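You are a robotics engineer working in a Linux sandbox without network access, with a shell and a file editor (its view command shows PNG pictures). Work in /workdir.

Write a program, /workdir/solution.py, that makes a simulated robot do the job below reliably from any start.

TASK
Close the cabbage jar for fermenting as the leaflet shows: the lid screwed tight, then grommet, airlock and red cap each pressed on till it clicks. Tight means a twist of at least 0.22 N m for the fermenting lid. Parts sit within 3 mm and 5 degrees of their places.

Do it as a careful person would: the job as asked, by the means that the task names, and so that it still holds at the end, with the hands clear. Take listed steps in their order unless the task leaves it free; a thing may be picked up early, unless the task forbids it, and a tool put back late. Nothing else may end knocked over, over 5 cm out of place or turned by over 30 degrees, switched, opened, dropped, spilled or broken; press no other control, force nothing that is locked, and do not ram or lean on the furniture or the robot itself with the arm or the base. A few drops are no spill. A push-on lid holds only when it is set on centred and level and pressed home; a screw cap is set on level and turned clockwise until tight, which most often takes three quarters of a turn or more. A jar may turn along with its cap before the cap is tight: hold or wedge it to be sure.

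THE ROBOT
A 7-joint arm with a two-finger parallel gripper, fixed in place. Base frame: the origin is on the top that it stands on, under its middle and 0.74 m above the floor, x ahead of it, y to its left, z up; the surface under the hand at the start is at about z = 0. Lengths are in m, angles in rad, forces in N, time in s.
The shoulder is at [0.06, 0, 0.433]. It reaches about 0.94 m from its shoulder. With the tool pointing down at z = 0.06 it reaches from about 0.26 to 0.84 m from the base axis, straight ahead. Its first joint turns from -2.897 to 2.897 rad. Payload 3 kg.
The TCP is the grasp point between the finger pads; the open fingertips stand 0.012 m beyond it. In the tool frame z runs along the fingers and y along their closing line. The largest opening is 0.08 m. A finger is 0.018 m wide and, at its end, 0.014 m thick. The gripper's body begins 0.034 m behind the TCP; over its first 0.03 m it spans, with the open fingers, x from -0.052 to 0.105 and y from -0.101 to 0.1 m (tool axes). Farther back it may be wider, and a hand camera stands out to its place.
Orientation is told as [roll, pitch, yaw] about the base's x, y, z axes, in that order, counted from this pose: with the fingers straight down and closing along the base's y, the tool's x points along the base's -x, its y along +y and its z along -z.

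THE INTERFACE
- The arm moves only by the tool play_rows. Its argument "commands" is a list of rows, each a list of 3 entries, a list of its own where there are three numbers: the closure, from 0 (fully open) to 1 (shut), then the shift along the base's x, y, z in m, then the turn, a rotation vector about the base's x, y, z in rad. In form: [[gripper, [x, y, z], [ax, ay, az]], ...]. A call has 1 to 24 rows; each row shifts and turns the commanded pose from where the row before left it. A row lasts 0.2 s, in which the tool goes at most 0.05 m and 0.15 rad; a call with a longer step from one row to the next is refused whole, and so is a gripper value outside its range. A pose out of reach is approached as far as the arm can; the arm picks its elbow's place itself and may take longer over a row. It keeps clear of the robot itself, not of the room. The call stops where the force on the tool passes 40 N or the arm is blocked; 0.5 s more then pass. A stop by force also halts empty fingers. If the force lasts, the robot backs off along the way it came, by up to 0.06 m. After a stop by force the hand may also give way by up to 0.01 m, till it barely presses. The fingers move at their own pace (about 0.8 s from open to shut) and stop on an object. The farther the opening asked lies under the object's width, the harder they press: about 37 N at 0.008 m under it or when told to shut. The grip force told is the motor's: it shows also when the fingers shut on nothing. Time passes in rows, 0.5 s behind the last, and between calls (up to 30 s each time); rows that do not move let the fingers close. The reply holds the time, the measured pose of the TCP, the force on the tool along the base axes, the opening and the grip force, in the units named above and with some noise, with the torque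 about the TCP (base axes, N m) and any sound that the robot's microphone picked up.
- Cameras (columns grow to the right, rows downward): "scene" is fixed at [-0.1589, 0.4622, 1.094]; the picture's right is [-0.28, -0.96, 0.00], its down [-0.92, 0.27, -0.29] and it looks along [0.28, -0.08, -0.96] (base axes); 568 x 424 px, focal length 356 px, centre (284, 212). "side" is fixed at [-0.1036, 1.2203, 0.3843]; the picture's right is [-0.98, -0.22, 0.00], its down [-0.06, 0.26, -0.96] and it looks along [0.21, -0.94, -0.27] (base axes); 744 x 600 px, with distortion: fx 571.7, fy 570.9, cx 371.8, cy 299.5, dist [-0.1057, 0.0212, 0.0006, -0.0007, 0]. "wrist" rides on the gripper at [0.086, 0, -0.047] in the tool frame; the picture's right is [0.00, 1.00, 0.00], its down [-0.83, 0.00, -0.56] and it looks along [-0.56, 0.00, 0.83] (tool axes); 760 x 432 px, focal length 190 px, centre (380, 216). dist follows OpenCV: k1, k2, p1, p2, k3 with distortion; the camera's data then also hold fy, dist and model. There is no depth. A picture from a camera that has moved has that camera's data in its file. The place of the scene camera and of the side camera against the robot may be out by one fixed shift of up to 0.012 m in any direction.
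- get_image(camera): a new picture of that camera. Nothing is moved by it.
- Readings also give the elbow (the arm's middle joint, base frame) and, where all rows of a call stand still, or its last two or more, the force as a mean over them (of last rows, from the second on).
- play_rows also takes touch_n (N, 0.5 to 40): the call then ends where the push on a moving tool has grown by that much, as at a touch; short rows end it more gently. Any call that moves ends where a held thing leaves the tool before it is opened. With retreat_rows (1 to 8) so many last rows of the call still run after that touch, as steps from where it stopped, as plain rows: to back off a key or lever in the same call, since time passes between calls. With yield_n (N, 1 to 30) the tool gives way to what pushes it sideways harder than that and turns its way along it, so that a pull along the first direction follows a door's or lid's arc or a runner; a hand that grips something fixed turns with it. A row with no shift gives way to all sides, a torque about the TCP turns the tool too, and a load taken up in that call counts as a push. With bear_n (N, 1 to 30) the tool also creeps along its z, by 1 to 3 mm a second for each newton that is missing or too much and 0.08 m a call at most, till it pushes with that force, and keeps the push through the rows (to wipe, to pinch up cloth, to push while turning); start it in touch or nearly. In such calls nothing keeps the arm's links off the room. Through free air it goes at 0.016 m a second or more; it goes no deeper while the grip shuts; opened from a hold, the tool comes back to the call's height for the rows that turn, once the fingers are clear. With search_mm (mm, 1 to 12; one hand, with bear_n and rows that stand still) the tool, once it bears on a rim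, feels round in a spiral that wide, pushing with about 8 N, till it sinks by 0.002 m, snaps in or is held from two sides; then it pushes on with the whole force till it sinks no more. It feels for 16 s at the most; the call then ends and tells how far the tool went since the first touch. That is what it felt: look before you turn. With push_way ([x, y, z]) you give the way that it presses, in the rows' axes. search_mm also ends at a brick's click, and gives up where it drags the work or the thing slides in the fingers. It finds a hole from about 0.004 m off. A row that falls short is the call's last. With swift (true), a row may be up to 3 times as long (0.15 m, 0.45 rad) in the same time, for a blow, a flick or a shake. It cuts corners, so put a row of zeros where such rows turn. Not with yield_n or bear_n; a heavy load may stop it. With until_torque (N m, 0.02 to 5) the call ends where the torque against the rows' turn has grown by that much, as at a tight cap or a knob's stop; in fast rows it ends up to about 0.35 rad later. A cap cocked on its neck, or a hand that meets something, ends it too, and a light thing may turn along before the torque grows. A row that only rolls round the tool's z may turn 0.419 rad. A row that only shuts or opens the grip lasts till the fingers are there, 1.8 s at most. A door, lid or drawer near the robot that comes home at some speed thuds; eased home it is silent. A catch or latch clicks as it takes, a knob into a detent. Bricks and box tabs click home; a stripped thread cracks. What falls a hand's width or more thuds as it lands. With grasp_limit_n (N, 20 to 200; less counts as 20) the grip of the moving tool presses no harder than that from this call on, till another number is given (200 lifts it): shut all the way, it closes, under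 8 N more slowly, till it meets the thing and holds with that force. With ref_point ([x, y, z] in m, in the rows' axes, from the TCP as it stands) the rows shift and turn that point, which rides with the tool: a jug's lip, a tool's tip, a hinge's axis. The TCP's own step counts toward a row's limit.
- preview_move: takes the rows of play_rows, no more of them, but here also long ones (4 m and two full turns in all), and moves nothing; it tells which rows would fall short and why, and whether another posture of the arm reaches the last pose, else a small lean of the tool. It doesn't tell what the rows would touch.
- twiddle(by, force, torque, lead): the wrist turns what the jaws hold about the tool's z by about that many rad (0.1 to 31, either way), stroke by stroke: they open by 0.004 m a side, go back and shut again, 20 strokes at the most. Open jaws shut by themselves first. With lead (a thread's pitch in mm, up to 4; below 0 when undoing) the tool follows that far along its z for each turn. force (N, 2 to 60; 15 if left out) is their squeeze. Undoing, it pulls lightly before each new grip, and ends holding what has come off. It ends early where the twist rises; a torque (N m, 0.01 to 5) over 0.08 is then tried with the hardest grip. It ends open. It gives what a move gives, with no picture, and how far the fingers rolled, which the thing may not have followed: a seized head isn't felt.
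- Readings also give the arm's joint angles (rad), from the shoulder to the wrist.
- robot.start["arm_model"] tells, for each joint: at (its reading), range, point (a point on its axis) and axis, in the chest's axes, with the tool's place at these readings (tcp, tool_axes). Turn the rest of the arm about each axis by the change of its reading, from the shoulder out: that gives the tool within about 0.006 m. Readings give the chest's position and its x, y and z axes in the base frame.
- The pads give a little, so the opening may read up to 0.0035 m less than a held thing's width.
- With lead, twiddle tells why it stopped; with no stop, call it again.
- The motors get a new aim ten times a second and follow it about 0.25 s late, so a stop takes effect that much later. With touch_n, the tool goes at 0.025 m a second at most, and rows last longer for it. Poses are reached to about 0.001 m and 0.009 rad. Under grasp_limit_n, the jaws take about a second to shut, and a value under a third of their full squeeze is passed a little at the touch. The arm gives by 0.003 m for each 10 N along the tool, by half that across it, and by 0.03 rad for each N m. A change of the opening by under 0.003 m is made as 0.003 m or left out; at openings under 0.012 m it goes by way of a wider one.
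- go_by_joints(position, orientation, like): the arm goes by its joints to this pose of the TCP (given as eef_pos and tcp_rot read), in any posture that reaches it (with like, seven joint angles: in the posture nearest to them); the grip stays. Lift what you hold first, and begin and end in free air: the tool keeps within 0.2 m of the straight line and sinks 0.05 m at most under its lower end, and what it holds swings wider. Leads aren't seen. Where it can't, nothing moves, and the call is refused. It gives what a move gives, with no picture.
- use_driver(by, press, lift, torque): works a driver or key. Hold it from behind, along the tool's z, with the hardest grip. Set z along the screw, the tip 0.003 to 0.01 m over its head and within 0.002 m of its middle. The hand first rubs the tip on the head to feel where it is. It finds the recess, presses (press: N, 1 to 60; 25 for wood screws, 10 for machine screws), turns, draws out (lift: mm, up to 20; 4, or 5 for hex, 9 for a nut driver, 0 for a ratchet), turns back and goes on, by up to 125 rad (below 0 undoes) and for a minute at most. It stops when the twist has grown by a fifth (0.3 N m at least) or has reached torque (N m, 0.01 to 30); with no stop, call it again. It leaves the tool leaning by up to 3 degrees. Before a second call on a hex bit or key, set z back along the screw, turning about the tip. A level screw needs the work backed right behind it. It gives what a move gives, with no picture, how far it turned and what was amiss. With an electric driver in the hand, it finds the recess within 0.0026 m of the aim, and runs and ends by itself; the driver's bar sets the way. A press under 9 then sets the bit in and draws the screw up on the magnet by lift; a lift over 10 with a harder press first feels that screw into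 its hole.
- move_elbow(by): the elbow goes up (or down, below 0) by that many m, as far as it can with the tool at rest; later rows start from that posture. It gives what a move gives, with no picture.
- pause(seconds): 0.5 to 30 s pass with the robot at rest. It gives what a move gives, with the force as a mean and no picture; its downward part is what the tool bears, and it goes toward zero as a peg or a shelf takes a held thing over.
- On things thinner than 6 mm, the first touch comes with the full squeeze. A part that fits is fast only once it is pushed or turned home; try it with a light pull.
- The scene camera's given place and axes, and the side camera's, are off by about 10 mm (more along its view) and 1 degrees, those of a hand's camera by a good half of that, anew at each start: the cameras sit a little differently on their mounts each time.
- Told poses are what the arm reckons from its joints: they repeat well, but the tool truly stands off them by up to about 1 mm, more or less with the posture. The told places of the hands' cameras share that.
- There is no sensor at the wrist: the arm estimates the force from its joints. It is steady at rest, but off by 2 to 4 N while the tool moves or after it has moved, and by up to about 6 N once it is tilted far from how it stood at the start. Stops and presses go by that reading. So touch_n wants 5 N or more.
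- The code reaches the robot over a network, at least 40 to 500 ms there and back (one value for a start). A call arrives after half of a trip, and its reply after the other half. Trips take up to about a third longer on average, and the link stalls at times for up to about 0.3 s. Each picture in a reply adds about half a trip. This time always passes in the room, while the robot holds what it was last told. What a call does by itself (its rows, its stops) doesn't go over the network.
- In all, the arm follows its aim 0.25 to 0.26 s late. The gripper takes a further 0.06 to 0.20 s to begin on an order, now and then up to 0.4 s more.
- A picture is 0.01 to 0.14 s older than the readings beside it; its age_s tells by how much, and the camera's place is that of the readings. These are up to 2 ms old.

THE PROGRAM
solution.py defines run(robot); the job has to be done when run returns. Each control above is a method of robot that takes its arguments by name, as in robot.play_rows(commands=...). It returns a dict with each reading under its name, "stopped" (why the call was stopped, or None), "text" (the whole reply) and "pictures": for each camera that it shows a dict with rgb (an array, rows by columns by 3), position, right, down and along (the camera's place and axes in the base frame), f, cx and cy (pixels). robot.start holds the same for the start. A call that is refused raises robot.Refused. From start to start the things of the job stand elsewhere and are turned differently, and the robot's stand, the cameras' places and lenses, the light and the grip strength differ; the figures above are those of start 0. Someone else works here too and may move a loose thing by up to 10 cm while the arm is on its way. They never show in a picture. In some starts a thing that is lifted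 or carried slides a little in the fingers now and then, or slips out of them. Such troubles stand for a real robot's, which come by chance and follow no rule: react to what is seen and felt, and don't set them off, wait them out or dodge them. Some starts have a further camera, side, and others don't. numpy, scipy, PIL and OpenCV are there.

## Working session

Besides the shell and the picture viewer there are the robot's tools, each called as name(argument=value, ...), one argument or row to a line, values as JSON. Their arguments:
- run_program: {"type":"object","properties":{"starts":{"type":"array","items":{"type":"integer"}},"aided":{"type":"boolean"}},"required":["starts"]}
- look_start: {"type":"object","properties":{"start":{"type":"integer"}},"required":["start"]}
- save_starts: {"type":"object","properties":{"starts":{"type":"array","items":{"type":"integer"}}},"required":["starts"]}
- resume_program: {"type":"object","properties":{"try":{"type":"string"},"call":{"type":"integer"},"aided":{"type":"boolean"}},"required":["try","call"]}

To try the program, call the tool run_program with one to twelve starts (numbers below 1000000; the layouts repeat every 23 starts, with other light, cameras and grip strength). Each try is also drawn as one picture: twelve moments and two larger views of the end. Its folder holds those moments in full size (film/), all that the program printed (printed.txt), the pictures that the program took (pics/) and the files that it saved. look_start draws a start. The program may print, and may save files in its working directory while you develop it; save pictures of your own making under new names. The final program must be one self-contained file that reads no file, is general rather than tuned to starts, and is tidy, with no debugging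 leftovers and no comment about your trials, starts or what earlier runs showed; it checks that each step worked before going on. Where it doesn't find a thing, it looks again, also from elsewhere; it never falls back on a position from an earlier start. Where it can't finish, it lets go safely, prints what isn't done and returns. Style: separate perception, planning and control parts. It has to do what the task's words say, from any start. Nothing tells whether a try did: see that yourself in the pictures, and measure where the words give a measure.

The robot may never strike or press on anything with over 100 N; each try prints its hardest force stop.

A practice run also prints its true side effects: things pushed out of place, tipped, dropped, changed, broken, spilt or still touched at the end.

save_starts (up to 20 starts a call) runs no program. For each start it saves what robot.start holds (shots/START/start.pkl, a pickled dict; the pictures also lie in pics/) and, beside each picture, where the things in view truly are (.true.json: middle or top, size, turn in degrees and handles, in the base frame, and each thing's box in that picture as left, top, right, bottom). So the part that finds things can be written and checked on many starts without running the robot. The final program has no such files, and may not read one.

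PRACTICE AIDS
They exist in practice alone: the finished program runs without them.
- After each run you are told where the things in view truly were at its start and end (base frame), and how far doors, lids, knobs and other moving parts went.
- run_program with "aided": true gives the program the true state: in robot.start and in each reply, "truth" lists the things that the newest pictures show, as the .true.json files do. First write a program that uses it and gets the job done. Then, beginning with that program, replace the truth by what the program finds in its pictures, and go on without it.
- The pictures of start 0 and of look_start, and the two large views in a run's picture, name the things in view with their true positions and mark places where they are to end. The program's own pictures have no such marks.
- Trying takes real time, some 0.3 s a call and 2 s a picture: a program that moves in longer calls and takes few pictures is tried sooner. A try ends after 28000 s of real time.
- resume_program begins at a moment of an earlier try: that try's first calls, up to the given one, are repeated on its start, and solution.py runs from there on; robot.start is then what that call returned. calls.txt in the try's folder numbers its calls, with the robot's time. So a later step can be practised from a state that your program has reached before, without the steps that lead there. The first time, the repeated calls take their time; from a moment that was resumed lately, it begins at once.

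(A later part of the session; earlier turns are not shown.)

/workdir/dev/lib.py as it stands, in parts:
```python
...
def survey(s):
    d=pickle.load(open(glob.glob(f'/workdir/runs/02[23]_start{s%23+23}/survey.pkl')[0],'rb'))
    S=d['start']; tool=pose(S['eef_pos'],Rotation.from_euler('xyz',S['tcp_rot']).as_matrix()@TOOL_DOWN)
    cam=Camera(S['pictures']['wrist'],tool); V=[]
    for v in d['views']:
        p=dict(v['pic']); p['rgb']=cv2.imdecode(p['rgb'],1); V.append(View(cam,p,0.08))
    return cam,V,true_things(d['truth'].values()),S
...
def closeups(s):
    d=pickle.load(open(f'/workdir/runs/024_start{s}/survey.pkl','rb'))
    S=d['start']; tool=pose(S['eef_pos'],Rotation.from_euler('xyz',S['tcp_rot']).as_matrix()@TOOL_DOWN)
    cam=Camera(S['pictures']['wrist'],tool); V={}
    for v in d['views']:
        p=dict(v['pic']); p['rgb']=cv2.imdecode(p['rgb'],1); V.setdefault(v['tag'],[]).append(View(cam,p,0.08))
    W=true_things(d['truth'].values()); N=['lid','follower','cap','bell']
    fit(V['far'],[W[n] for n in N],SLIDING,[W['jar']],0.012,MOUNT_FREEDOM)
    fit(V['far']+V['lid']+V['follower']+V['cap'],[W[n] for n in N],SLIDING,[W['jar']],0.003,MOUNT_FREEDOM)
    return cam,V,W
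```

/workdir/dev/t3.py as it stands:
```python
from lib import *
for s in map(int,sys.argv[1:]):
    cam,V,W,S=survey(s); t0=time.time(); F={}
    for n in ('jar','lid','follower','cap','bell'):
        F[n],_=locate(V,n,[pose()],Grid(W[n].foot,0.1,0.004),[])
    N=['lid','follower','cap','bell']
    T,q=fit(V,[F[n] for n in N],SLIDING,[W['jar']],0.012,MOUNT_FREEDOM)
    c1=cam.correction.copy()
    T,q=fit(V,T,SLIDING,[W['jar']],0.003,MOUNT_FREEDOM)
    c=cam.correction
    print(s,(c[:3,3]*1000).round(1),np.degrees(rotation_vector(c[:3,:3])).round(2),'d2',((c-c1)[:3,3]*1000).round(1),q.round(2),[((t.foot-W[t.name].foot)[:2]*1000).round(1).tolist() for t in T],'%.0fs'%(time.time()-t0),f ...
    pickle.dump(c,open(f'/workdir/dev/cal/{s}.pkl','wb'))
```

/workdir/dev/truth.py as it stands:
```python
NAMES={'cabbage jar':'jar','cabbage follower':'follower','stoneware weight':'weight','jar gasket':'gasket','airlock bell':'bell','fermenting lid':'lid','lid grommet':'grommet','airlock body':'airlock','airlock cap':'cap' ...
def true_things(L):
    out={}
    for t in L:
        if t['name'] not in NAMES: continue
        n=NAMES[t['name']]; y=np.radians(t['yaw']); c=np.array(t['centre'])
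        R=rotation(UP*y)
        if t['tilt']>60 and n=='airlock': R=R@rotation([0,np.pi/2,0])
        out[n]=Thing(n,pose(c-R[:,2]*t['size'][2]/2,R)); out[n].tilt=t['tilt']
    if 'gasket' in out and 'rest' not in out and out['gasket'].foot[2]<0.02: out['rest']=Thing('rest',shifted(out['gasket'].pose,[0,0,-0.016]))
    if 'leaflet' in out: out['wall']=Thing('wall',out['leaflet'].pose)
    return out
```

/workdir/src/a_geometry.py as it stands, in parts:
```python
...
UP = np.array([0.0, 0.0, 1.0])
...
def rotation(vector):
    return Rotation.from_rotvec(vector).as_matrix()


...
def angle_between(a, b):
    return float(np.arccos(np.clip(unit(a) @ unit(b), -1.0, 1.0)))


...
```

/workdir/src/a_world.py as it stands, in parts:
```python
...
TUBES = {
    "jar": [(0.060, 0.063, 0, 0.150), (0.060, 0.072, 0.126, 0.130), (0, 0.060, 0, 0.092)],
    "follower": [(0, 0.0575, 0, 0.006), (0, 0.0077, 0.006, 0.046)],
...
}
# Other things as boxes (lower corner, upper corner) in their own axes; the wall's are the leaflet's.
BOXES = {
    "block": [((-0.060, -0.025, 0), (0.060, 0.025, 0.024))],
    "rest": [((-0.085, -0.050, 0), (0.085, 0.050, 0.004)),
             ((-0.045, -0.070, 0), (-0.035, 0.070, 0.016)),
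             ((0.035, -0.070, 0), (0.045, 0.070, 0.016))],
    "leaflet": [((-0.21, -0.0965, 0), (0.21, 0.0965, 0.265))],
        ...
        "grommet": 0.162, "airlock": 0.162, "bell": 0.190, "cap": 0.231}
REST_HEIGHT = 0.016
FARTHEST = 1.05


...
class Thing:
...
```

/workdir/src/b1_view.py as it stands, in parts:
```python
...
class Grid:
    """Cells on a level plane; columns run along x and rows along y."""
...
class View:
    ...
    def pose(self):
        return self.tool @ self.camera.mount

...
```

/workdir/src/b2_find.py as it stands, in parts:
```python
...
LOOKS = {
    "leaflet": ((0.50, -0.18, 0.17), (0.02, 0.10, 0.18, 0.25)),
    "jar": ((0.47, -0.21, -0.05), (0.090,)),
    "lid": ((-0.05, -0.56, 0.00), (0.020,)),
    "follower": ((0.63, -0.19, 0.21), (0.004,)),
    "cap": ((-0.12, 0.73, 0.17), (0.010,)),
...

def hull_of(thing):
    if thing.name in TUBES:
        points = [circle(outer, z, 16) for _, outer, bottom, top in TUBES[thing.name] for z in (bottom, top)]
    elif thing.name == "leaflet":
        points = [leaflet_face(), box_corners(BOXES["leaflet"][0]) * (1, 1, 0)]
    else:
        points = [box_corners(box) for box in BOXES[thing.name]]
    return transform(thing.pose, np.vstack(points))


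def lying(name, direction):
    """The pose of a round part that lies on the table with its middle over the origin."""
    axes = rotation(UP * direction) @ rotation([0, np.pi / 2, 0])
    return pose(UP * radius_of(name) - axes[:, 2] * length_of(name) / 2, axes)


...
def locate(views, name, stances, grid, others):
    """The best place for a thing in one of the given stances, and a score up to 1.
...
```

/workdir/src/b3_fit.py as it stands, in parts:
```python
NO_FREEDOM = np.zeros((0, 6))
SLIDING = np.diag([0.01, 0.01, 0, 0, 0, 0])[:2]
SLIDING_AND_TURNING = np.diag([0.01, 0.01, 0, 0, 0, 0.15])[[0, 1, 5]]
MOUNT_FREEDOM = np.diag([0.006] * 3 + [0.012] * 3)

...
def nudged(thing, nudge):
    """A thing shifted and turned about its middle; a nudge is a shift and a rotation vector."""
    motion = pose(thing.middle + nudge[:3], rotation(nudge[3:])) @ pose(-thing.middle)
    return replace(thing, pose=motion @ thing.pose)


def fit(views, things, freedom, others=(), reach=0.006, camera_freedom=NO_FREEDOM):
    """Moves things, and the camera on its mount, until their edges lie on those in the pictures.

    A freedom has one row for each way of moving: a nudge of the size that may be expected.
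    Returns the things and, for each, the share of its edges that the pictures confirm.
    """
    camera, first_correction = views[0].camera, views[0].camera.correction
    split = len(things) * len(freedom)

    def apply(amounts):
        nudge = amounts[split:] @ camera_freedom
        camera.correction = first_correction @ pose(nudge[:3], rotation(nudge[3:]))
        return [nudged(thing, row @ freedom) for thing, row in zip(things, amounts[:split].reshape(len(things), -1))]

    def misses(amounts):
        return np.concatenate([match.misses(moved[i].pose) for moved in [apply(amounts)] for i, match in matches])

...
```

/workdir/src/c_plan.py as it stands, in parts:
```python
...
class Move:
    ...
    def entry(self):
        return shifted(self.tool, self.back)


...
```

```bash
cd /workdir; python3 - <<'E'
s=open('src/a_world.py').read()
a=s.index('    "jar": [(0.060'); b=s.index('}\n# Other things')
s=s[:a]+'''    "jar": [(0.060, 0.0625, 0, 0.150), (0.060, 0.072, 0.126, 0.131), (0, 0.060, 0, 0.092)],
    "follower": [(0, 0.0575, 0, 0.006), (0, 0.008, 0.006, 0.045)],
    "weight": [(0.0088, 0.045, 0.002, 0.013), (0.0088, 0.0193, 0.013, 0.028)],
    "gasket": [(0.065, 0.072, 0.001, 0.0045)],
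    "lid": [(0.0083, 0.0697, 0, 0.021), (0.0083, 0.0192, 0.021, 0.0372)],
    "grommet": [(0.005, 0.0078, 0.002, 0.011), (0.005, 0.0125, 0.011, 0.0178)],
    "airlock": [(0, 0.0047, 0, 0.018), (0, 0.0178, 0.018, 0.078)],
    "bell": [(0, 0.0103, 0.0005, 0.035)],
    "cap": [(0, 0.021, 0.001, 0.012)],
'''+s[b:]
s=s.replace("REST_HEIGHT = 0.016\n","REST_HEIGHT = 0.016\nBLOCK_HOLE_FLOOR = 0.006\n")
open('src/a_world.py','w').write(s)

s=open('src/b3_fit.py').read()
s=s.replace("def fit(views, things, freedom, others=(), reach=0.006, camera_freedom=NO_FREEDOM):","def fit(views, things, freedom, others=(), reach=0.005, jointly=False, camera_freedom=NO_FREEDOM):")
s=s.replace("    split = len(things) * len(freedom)\n","    split = len(freedom) * (1 if jointly else len(things))\n")
s=s.replace("        return [nudged(thing, row @ freedom) for thing, row in zip(things, amounts[:split].reshape(len(things), -1))]\n",
"""        rows = np.resize(amounts[:split], (len(things), len(freedom)))
        return [nudged(thing, row @ freedom) for thing, row in zip(things, rows)]
""")
s=s.replace("MOUNT_FREEDOM =","LEANING = np.diag([0.01, 0.01, 0.002, 0.08, 0.08, 0])[:5]\nMOUNT_FREEDOM =")
open('src/b3_fit.py','w').write(s)
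E
sed -i 's/0.012,MOUNT_FREEDOM/0.012,camera_freedom=MOUNT_FREEDOM/; s/0.003,MOUNT_FREEDOM/0.003,camera_freedom=MOUNT_FREEDOM/' dev/lib.py dev/t3.py
cat > src/b4_scene.py <<'E'
WHOLE_TABLE = Grid((0.4, 0), 0.95, 0.004)


def stances_of(name):
    """The ways in which a thing may rest on the table: lists of poses, each with its freedom."""
    if name in BOXES:
        angles = np.radians(np.arange(0, 360 if name == "leaflet" else 180, 5))
        return [([pose(axes=rotation(UP * angle)) for angle in angles], SLIDING_AND_TURNING)]
    on_side = [lying(name, angle) for angle in np.radians(np.arange(0, 360, 10))], SLIDING_AND_TURNING
    standing = [pose()], SLIDING
    return {"airlock": [on_side, ([pose(UP * BLOCK_HOLE_FLOOR)], LEANING)],
            "gasket": [([pose(UP * REST_HEIGHT)], SLIDING), standing],
            "bell": [standing, on_side]}.get(name, [standing])


def find(views, name, grid, others, stances=None):
    """The likeliest pose of a thing within a grid, or None if nothing there looks like it."""
    others = [other for other in others if other.name != "wall"]
    covers = [other for other in others if (name, other.name) not in STANDS_ON]
    found = []
    for poses, freedom in stances or stances_of(name):
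        thing, score = locate(views, name, poses, grid, covers)
        if score > 0.15:
            (thing,), (confirmed,) = fit(views, [thing], freedom, others, 0.03 if name == "leaflet" else 0.008)
            found += [(score + confirmed, thing)] * bool(confirmed > 0.2)
    return max(found, key=lambda entry: entry[0])[1] if found else None


def calibrate(views):
    """Corrects the camera's mount so that all views agree on the plainest parts; tells if they do."""
    jar, _ = locate(views, "jar", [pose()], WHOLE_TABLE, [])
    located = [locate(views, name, [pose()], WHOLE_TABLE, [jar]) for name in ("lid", "follower", "cap", "bell")]
    marks = [thing for thing, score in located if score > 0.3]
    for reach in (0.012, 0.003) if marks else ():
        marks, confirmed = fit(views, marks, SLIDING, [jar], reach, camera_freedom=MOUNT_FREEDOM)
    return bool(marks) and (confirmed > 0.45).sum() >= 2


def read_table(views):
    """Everything that the views show of the job, by name."""
    things = {}
    for name in LOOKS:
        if name == "leaflet":
            grid = Grid((0.4, 0), 0.95, 0.01)
        elif name == "rest" and "gasket" in things:
            grid = Grid(things["gasket"].foot, 0.11, 0.004)
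        else:
            grid = WHOLE_TABLE
        thing = find(views, name, grid, things.values())
        if thing:
            things[name] = thing
    if "leaflet" in things:
        things["wall"] = Thing("wall", things["leaflet"].pose)
    return things


E
sed -i 's/^def hull_of(thing):/STANDS_ON = {("rest", "gasket"), ("gasket", "rest"), ("airlock", "block")}\n\n\ndef hull_of(thing):/' src/b2_find.py
cat > dev/t6.py <<'E'
from lib import *
for s in map(int,sys.argv[1:]):
    cam,V,W,S=survey(s); t0=time.time(); ok=calibrate(V); F=read_table(V); out=[]
    for n in LOOKS:
        if n not in F: out.append(n+' MISSING'); continue
        t=F[n]; q=fit(V,[t],NO_FREEDOM,[o for o in F.values() if o is not t and o.name!='wall'],0.0004)[1][0]
        e=np.linalg.norm((t.middle-W[n].middle))*1000 if n in W else -1
        a=''
        if n in W and (n in BOXES or n=='airlock'):
            k=2 if n=='airlock' else 0; a=np.degrees(angle_between(t.pose[:3,k],W[n].pose[:3,k])); a='/%d'%(min(a,180-a) if n in('block','rest') else a)
        out.append('%s %.2f %d%s'%(n[:3],q,e,a))
    print(s,ok,'|'.join(out),'%.0fs'%(time.time()-t0),flush=True)
    pickle.dump({n:t.pose for n,t in F.items()},open(f'cal/W{s}.pkl','wb'))
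E
cd dev; export OMP_NUM_THREADS=1; (python3 t6.py $(seq 0 11) > o1.txt &  python3 t6.py $(seq 12 22) > o2.txt; wait); cat o1.txt o2.txt
```

```text
Traceback (most recent call last):
  File "/workdir/dev/t6.py", line 6, in <module>
    t=F[n]; q=fit(V,[t],NO_FREEDOM,[o for o in F.values() if o is not t and o.name!='wall'],0.0004)[1][0]
              ~~~^^^^^^^^^^^^^^^^^^^^^^^^^^^^^^^^^^^^^^^^^^^^^^^^^^^^^^^^^^^^^^^^^^^^^^^^^^^^^^^^^^
  File "/workdir/src/b3_fit.py", line 119, in fit
    slopes, step = (slopes - miss) / 0.01, 0 * amounts
                    ~~~~~~~^~~~~~
ValueError: operands could not be broadcast together with shapes (0,) (328,) 
Traceback (most recent call last):
  File "/workdir/dev/t6.py", line 6, in <module>
    t=F[n]; q=fit(V,[t],NO_FREEDOM,[o for o in F.values() if o is not t and o.name!='wall'],0.0004)[1][0]
              ~~~^^^^^^^^^^^^^^^^^^^^^^^^^^^^^^^^^^^^^^^^^^^^^^^^^^^^^^^^^^^^^^^^^^^^^^^^^^^^^^^^^^
  File "/workdir/src/b3_fit.py", line 119, in fit
    slopes, step = (slopes - miss) / 0.01, 0 * amounts
                    ~~~~~~~^~~~~~
ValueError: operands could not be broadcast together with shapes (0,) (3103,) 
```

```bash
cd /workdir && ls -la src dev && wc -l src/* && cat src/a_geometry.py src/a_world.py
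```

```text
dev:
total 12268
drwxr-xr-x 3 agent agent    4096 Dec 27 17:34 .
drwxr-xr-x 8 agent agent    4096 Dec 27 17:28 ..
-rw-r--r-- 1 agent agent    2018 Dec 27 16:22 base.py
drwxr-xr-x 2 agent agent    4096 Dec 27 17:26 cal
-rw-r--r-- 1 agent agent    1954 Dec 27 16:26 cal0.py
-rw-r--r-- 1 agent agent    1315 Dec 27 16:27 cal1.py
-rw-r--r-- 1 agent agent     908 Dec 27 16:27 cal2.py
-rw-r--r-- 1 agent agent     184 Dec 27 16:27 d6.npy
-rw-r--r-- 1 agent agent    1352 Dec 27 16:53 feas.py
-rw-r--r-- 1 agent agent     820 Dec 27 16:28 hand.py
-rw-r--r-- 1 agent agent 1051389 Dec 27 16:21 leaf.png
-rw-r--r-- 1 agent agent    2631 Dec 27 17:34 lib.py
-rw-r--r-- 1 agent agent 2379024 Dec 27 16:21 m0.png
-rw-r--r-- 1 agent agent 2373540 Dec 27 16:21 m1.png
-rw-r--r-- 1 agent agent 2400708 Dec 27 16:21 m2.png
-rw-r--r-- 1 agent agent 2062464 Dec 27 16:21 m3.png
-rwxr-xr-x 1 agent agent     131 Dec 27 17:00 mk.sh
-rw-r--r-- 1 agent agent     616 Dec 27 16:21 mont.py
-rw-r--r-- 1 agent agent       0 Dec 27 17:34 o1.txt
-rw-r--r-- 1 agent agent       0 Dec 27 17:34 o2.txt
-rw-r--r-- 1 agent agent    1038 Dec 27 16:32 ph.py
-rw-r--r-- 1 agent agent    2902 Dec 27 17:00 ph2.py
-rw-r--r-- 1 agent agent    1227 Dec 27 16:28 plate.py
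-rw-r--r-- 1 agent agent    2149 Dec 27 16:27 prof.py
-rw-r--r-- 1 agent agent     516 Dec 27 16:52 prof2.py
-rw-r--r-- 1 agent agent    1162 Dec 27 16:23 show.py
-rw-r--r-- 1 agent agent     507 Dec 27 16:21 summ.py
-rw-r--r-- 1 agent agent    1641 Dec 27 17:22 t1.py
-rw-r--r-- 1 agent agent    1123 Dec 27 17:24 t2.py
-rw-r--r-- 1 agent agent     748 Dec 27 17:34 t3.py
-rw-r--r-- 1 agent agent     631 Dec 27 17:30 t4.py
-rw-r--r-- 1 agent agent    1023 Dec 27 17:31 t5.py
-rw-r--r-- 1 agent agent     801 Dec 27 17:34 t6.py
-rw-r--r-- 1 agent agent     725 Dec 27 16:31 t_kin.py
-rw-r--r-- 1 agent agent     869 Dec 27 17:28 truth.py
-rw-r--r-- 1 agent agent 1761002 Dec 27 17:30 v.png
-rw-r--r-- 1 agent agent  406537 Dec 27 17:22 v2.png

src:
total 72
drwxr-xr-x 2 agent agent 4096 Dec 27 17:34 .
drwxr-xr-x 8 agent agent 4096 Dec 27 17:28 ..
-rw-r--r-- 1 agent agent 2563 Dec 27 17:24 a_geometry.py
-rw-r--r-- 1 agent agent 4261 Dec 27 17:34 a_world.py
-rw-r--r-- 1 agent agent 5646 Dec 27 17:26 b1_view.py
-rw-r--r-- 1 agent agent 3627 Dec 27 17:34 b2_find.py
-rw-r--r-- 1 agent agent 7088 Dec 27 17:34 b3_fit.py
-rw-r--r-- 1 agent agent 2563 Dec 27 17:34 b4_scene.py
-rw-r--r-- 1 agent agent 5916 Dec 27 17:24 c_kin.py
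-rw-r--r-- 1 agent agent 9580 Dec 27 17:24 c_plan.py
-rw-r--r-- 1 agent agent 2525 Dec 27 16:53 c_tasks.py
-rw-r--r-- 1 agent agent 3250 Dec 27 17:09 d_arm.py
   95 src/a_geometry.py
  106 src/a_world.py
  118 src/b1_view.py
   76 src/b2_find.py
  132 src/b3_fit.py
   56 src/b4_scene.py
  108 src/c_kin.py
  196 src/c_plan.py
   53 src/c_tasks.py
   85 src/d_arm.py
 1025 total
"""Closes the cabbage jar as its leaflet shows.

Order of assembly: follower, weight, gasket, lid, grommet, airlock, bell, red cap.
The file has five parts: geometry, perception, planning, control and the job itself.
Poses are 4 x 4 matrices in the base frame; lengths are in metres.
"""
from dataclasses import dataclass, replace
from functools import cached_property

import cv2
import numpy as np
from scipy.optimize import least_squares
from scipy.spatial.transform import Rotation

# =============================================================================
# Geometry
# =============================================================================

UP = np.array([0.0, 0.0, 1.0])
TOOL_DOWN = np.diag([-1.0, 1.0, -1.0])


def unit(v):
    v = np.asarray(v, float)
    return v / np.maximum(np.linalg.norm(v, axis=-1, keepdims=True), 1e-12)


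def rotation(vector):
    return Rotation.from_rotvec(vector).as_matrix()


def rotation_vector(matrix):
    return Rotation.from_matrix(matrix).as_rotvec()


def heading(angle):
    return np.array([np.cos(angle), np.sin(angle), 0.0])


def angle_between(a, b):
    return float(np.arccos(np.clip(unit(a) @ unit(b), -1.0, 1.0)))


def turn_onto(a, b):
    """The smallest rotation that takes direction a to direction b."""
    axis = np.cross(a, b)
    if np.linalg.norm(axis) < 1e-9:
        axis = np.cross(a, [0.3, 0.8, 0.5])
    return rotation(unit(axis) * angle_between(a, b))


def pose(position=(0, 0, 0), axes=None):
    matrix = np.eye(4)
    matrix[:3, 3] = position
    if axes is not None:
        matrix[:3, :3] = axes
    return matrix


def inverse(matrix):
    return pose(-matrix[:3, :3].T @ matrix[:3, 3], matrix[:3, :3].T)


def transform(matrix, points):
    return np.asarray(points) @ matrix[:3, :3].T + matrix[:3, 3]


def shifted(matrix, shift):
    return pose(matrix[:3, 3] + shift, matrix[:3, :3])


def spun(matrix, angle):
    """A pose turned about its own z axis."""
    return matrix @ pose(axes=rotation(UP * angle))


def pose_gap(a, b):
    """The shift and the turn, in base axes, that lead from pose a to pose b."""
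    return b[:3, 3] - a[:3, 3], rotation_vector(b[:3, :3] @ a[:3, :3].T)


def blend(a, b, share):
    shift, turn = pose_gap(a, b)
    return pose(a[:3, 3] + share * shift, rotation(share * turn) @ a[:3, :3])


def tilt_of(matrix):
    return angle_between(matrix[:3, 2], UP)


def circle(radius, height, count):
    angles = np.arange(count) * 2 * np.pi / count
    return np.c_[radius * np.cos(angles), radius * np.sin(angles), np.full(count, height)]


# Round things as stacked tubes (inner radius, outer radius, bottom, top) along their own z.
TUBES = {
    "jar": [(0.060, 0.0625, 0, 0.150), (0.060, 0.072, 0.126, 0.131), (0, 0.060, 0, 0.092)],
    "follower": [(0, 0.0575, 0, 0.006), (0, 0.008, 0.006, 0.045)],
    "weight": [(0.0088, 0.045, 0.002, 0.013), (0.0088, 0.0193, 0.013, 0.028)],
    "gasket": [(0.065, 0.072, 0.001, 0.0045)],
    "lid": [(0.0083, 0.0697, 0, 0.021), (0.0083, 0.0192, 0.021, 0.0372)],
    "grommet": [(0.005, 0.0078, 0.002, 0.011), (0.005, 0.0125, 0.011, 0.0178)],
    "airlock": [(0, 0.0047, 0, 0.018), (0, 0.0178, 0.018, 0.078)],
    "bell": [(0, 0.0103, 0.0005, 0.035)],
    "cap": [(0, 0.021, 0.001, 0.012)],
}
# Other things as boxes (lower corner, upper corner) in their own axes; the wall's are the leaflet's.
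BOXES = {
    "block": [((-0.060, -0.025, 0), (0.060, 0.025, 0.024))],
    "rest": [((-0.085, -0.050, 0), (0.085, 0.050, 0.004)),
             ((-0.045, -0.070, 0), (-0.035, 0.070, 0.016)),
             ((0.035, -0.070, 0), (0.045, 0.070, 0.016))],
    "leaflet": [((-0.21, -0.0965, 0), (0.21, 0.0965, 0.265))],
    "wall": [((-3, 0.18, -1), (3, 1, 0.6))],
}
# The leaflet's face leans back from the front of its box to a ridge at this y.
LEAFLET_RIDGE = 0.056
# The robot's own stand: plate and foot, then pedestal, column and camera pole as (x, y, tube).
STAND_BOXES = [((-0.195, -0.120, 0.07), (0.146, 0.220, 0.10)), ((-0.095, -0.095, 0.10), (0.10, 0.095, 0.19))]
STAND_TUBES = [(0, 0, (0, 0.12, 0, 0.07)), (0.06, 0, (0, 0.075, 0.1, 0.38)), (-0.16, 0.19, (0, 0.045, 0.1, 1.3))]
SHOULDER_RADIUS = 0.12
# A finger as boxes: half width, inner and outer face from the pad, and extent along the tool's z.
FINGER_BOXES = [(0.0095, -0.001, 0.0145, -0.010, 0.0125), (0.011, 0.002, 0.027, -0.034, -0.008)]

ORDER = ["follower", "weight", "gasket", "lid", "grommet", "airlock", "bell", "cap"]
# Height of each part's lower end over the table once it is in its place.
SEAT = {"follower": 0.092, "weight": 0.0975, "gasket": 0.130, "lid": 0.134,
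        "grommet": 0.162, "airlock": 0.162, "bell": 0.190, "cap": 0.231}
REST_HEIGHT = 0.016
BLOCK_HOLE_FLOOR = 0.006
FARTHEST = 1.05


def length_of(name):
    return max(tube[3] for tube in TUBES[name])


def radius_of(name):
    return max(tube[1] for tube in TUBES[name])


@dataclass
class Thing:
    name: str
    pose: np.ndarray
    doubt: float = 0.0

    @property
    def foot(self):
        return self.pose[:3, 3]

    @property
    def axis(self):
        return self.pose[:3, 2]

    @property
    def middle(self):
        return self.foot + (self.axis * length_of(self.name) / 2 if self.name in TUBES else 0)


def box_corners(box):
    return np.array(np.meshgrid(*np.transpose(box))).reshape(3, -1).T


def leaflet_face():
    (left, front, _), (right, _, top) = BOXES["leaflet"][0]
    return np.array([[left, front, 0], [right, front, 0], [right, LEAFLET_RIDGE, top], [left, LEAFLET_RIDGE, top]])


def tube_distance(points, tube):
    inner, outer, bottom, top = tube
    radius = np.hypot(points[..., 0], points[..., 1])
    across = np.maximum(radius - outer, inner - radius) if inner else radius - outer
    along = np.maximum(points[..., 2] - top, bottom - points[..., 2])
    return np.hypot(np.maximum(across, 0), np.maximum(along, 0)) + np.minimum(np.maximum(across, along), 0)


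def box_distance(points, box):
    beyond = np.maximum(box[0] - points, points - box[1])
    return np.linalg.norm(np.maximum(beyond, 0), axis=-1) + np.minimum(beyond.max(-1), 0)


def thing_distance(points, thing):
    local = transform(inverse(thing.pose), points)
    if thing.name in TUBES:
        distance = np.min([tube_distance(local, tube) for tube in TUBES[thing.name]], axis=0)
    else:
        distance = np.min([box_distance(local, box) for box in BOXES[thing.name]], axis=0)
    if thing.name == "leaflet":
        foot, _, _, ridge = leaflet_face()
        distance = np.maximum(distance, (local - foot) @ unit(np.cross([1, 0, 0], ridge - foot)))
    return distance - thing.doubt


def stand_distance(points):
    distances = [box_distance(points, box) for box in STAND_BOXES]
    distances += [tube_distance(points - [x, y, 0], tube) for x, y, tube in STAND_TUBES]
    return np.min(distances, axis=0)
```

```bash
cd /workdir && cat src/b1_view.py src/b2_find.py
```

```text
# =============================================================================
# Perception
# =============================================================================

class Camera:
    """The hand camera: its lens, its told place on the tool and a measured correction of that."""

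    def __init__(self, picture, tool):
        focal = picture["f"]
        self.lens = np.array([[focal, 0, picture["cx"] - 0.5], [0, focal, picture["cy"] - 0.5], [0, 0, 1]])
        self.told_mount = inverse(tool) @ self.told_pose(picture)
        self.correction = np.eye(4)

    @staticmethod
    def told_pose(picture):
        axes = np.array([picture["right"], picture["down"], picture["along"]]).T
        return pose(picture["position"], Rotation.from_matrix(axes).as_matrix())

    @property
    def mount(self):
        return self.told_mount @ self.correction

    def pixels(self, points):
        """Pixels of points that are given in the camera's own axes."""
        return points[..., :2] / np.maximum(points[..., 2:], 0.005) * self.lens[0, 0] + self.lens[:2, 2]


class Grid:
    """Cells on a level plane; columns run along x and rows along y."""

    def __init__(self, middle, half_width, step):
        count = 2 * int(half_width / step) + 1
        self.step, self.size = step, (count, count)
        self.corner = np.asarray(middle, float)[:2] - step * (count // 2)
        self.x, self.y = np.meshgrid(*(self.corner[:, None] + step * np.arange(count)))

    def points(self, height):
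        return np.dstack([self.x, self.y, np.full_like(self.x, height)])


class View:
    """One picture of the hand camera."""

    def __init__(self, camera, picture, opening):
        self.camera = camera
        self.opening = opening
        self.tool = camera.told_pose(picture) @ inverse(camera.told_mount)
        self.rgb = cv2.GaussianBlur(picture["rgb"].astype(np.float32), (0, 0), 0.6)
        self.shape = self.rgb.shape[:2]

    @property
    def pose(self):
        return self.tool @ self.camera.mount

    @property
    def eye(self):
        return self.pose[:3, 3]

    def project(self, points):
        return self.camera.pixels(transform(inverse(self.pose), points))

    def unhidden(self, hulls=(), margin=2):
        """1 where the picture shows neither the gripper nor one of the given convex bodies."""
        boxes = [((-0.02, -0.3, -0.08), (0.023, 0.3, -0.0335))]
        for side in (-1, 1):
            for half, inner, outer, low, high in FINGER_BOXES:
                faces = side * (self.opening / 2 + np.array([inner, outer]))
                boxes.append(((-half, faces[0], low), (half, faces[1], high)))
        mask = np.ones(self.shape, np.uint8)
        for corners in [transform(self.tool, box_corners(box)) for box in boxes] + list(hulls):
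            cv2.fillConvexPoly(mask, cv2.convexHull(self._outline(corners)), 0)
        return cv2.erode(mask, np.ones((2 * margin + 1,) * 2), borderValue=0).astype(np.float32)

    def _outline(self, corners):
        """Pixels that span the part of a convex body that lies before the camera."""
        local = transform(inverse(self.pose), corners)
        before, behind = local[local[:, 2] > 0.01], local[local[:, 2] <= 0.01]
        share = (before[:, None, 2:] - 0.01) / (before[:, None, 2:] - behind[:, 2:])
        cuts = (before[:, None] + share * (behind - before[:, None])).reshape(-1, 3)
        pixels = self.camera.pixels(np.vstack([before, cuts]))
        return pixels.round().astype(np.int32) if len(pixels) else np.full((1, 2), -9, np.int32)

    @cached_property
    def beside_gripper(self):
        return self.unhidden()

    @cached_property
    def tints(self):
        """Brightness, redness and blueness of each pixel, as logarithms against the wood around it."""
        colours = np.log(self.rgb + 12) @ np.array([[1 / 3, 1, 0], [1 / 3, -1, -1], [1 / 3, 0, 1]], np.float32)
        small = colours[::6, ::6]
        wood = self.beside_gripper[::6, ::6] * (small[..., 1] > small[..., 2] + 0.15)
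        usual = np.median(small[wood > 0] if wood.any() else small.reshape(-1, 3), axis=0)
        weight = wood * np.exp(-(((small - usual) / (0.45, 0.12, 0.16)) ** 2).sum(-1)).astype(np.float32)
        sums = cv2.GaussianBlur(np.dstack([(small - usual) * weight[..., None], weight]), (0, 0), 7)
        return colours - cv2.resize(usual + sums[..., :3] / (sums[..., 3:] + 0.02), self.shape[::-1])

    def likeness(self, tint):
        """How much of each pixel, from 0 to 1, could be a thing of this tint."""
        scale = np.array([0.25, 0.07, 0.05], np.float32)
        seen, wanted = self.tints / scale, np.array(tint, np.float32) / scale
        strength = np.linalg.norm(wanted)
        share = np.clip(seen @ wanted / strength ** 2, 0, 1.5)
        astray = np.linalg.norm(seen - share[..., None] * wanted, axis=-1) / (1 + 0.25 * share * strength)
        return (np.minimum(share / 0.8, 1) * np.exp(-astray ** 2 / 2)).astype(np.float32)

    def from_above(self, image, grid, height):
        """The image as it falls on a level plane, sampled on a grid."""
        plane = np.array([[grid.step, 0, grid.corner[0]], [0, grid.step, grid.corner[1]], [0, 0, height], [0, 0, 1]])
        homography = self.camera.lens @ (inverse(self.pose) @ plane)[:3]
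        return cv2.warpPerspective(image, homography, grid.size, flags=cv2.INTER_LINEAR | cv2.WARP_INVERSE_MAP)

    def steepness(self, grid, height):
        """A weight for each cell: high right under the camera, zero behind it."""
        rays = grid.points(height) - self.eye
        return (rays @ self.pose[:3, 2] > 0.02) * (rays[..., 2] ** 2 / (rays ** 2).sum(-1)) ** 2


# How a thing looks: its tint against the wood, and the heights of its own at which that shows best.
LOOKS = {
    "leaflet": ((0.50, -0.18, 0.17), (0.02, 0.10, 0.18, 0.25)),
    "jar": ((0.47, -0.21, -0.05), (0.090,)),
    "lid": ((-0.05, -0.56, 0.00), (0.020,)),
    "follower": ((0.63, -0.19, 0.21), (0.004,)),
    "cap": ((-0.12, 0.73, 0.17), (0.010,)),
    "bell": ((0.10, -0.56, 0.46), (0.015, 0.032)),
    "gasket": ((0.02, 0.28, -0.15), (0.003,)),
    "rest": ((0.34, -0.04, -0.04), (0.003, 0.014)),
    "block": ((0.34, -0.03, -0.06), (0.022,)),
    "weight": ((-0.14, 0.03, 0.09), (0.012,)),
    "airlock": ((0.55, -0.23, 0.23), (0.030, 0.060)),
    "grommet": ((-0.90, -0.17, 0.20), (0.015,)),
}


STANDS_ON = {("rest", "gasket"), ("gasket", "rest"), ("airlock", "block")}


def hull_of(thing):
    if thing.name in TUBES:
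        points = [circle(outer, z, 16) for _, outer, bottom, top in TUBES[thing.name] for z in (bottom, top)]
    elif thing.name == "leaflet":
        points = [leaflet_face(), box_corners(BOXES["leaflet"][0]) * (1, 1, 0)]
    else:
        points = [box_corners(box) for box in BOXES[thing.name]]
    return transform(thing.pose, np.vstack(points))


def lying(name, direction):
    """The pose of a round part that lies on the table with its middle over the origin."""
    axes = rotation(UP * direction) @ rotation([0, np.pi / 2, 0])
    return pose(UP * radius_of(name) - axes[:, 2] * length_of(name) / 2, axes)


def evidence(views, name, grid, heights, hulls):
    """For each height, how much the views agree that the thing's tint fills each cell."""
    totals, weights = np.zeros((2, len(heights)) + grid.x.shape, np.float32)
    for view in views:
        unhidden = view.unhidden(hulls)
        image = np.dstack([view.likeness(LOOKS[name][0]) * unhidden, unhidden])
        for total, weight, height in zip(totals, weights, heights):
            seen = view.from_above(image, grid, height) * view.steepness(grid, height)[..., None]
            total += seen[..., 0]
            weight += seen[..., 1]
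    return totals / (weights + 0.03)


def locate(views, name, stances, grid, others):
    """The best place for a thing in one of the given stances, and a score up to 1.

    A place scores where the thing's tint fills its cross section and ends around it.
    """
    upright = stances[0][2, 2] > 0.5
    heights = stances[0][2, 3] + np.array(LOOKS[name][1] if upright else [0.0])
    hulls = [hull_of(other) for other in others] + [box_corners(box) for box in STAND_BOXES]
    layers = evidence(views, name, grid, heights, hulls)
    gap, band = max(0.004, grid.step), max(0.010, 3 * grid.step)
    extent = max(np.hypot(*hull_of(Thing(name, stance))[:, :2].T).max() for stance in stances)
    window = Grid((0, 0), extent + gap + band, grid.step)
    allowed = (np.hypot(grid.x, grid.y) < FARTHEST) & (stand_distance(grid.points(0.05)) > 0.01)
    best = (None, -1.0)
    for stance in stances:
        scores = 0
        for layer, height in zip(layers, heights):
            distance = thing_distance(window.points(height), Thing(name, stance))
            inside, around = distance < grid.step / 4, (distance > gap) & (distance < gap + band)
            scores = scores + cv2.filter2D(layer, -1, inside / inside.sum() - around / around.sum()) / len(layers)
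        facing = name != "leaflet" or grid.points(0) @ stance[:3, 1] > 0.3
        cell = np.unravel_index(np.argmax(scores * allowed * facing), allowed.shape)
        if scores[cell] > best[1]:
            best = Thing(name, shifted(stance, [grid.x[cell], grid.y[cell], 0])), float(scores[cell])
    return best
```

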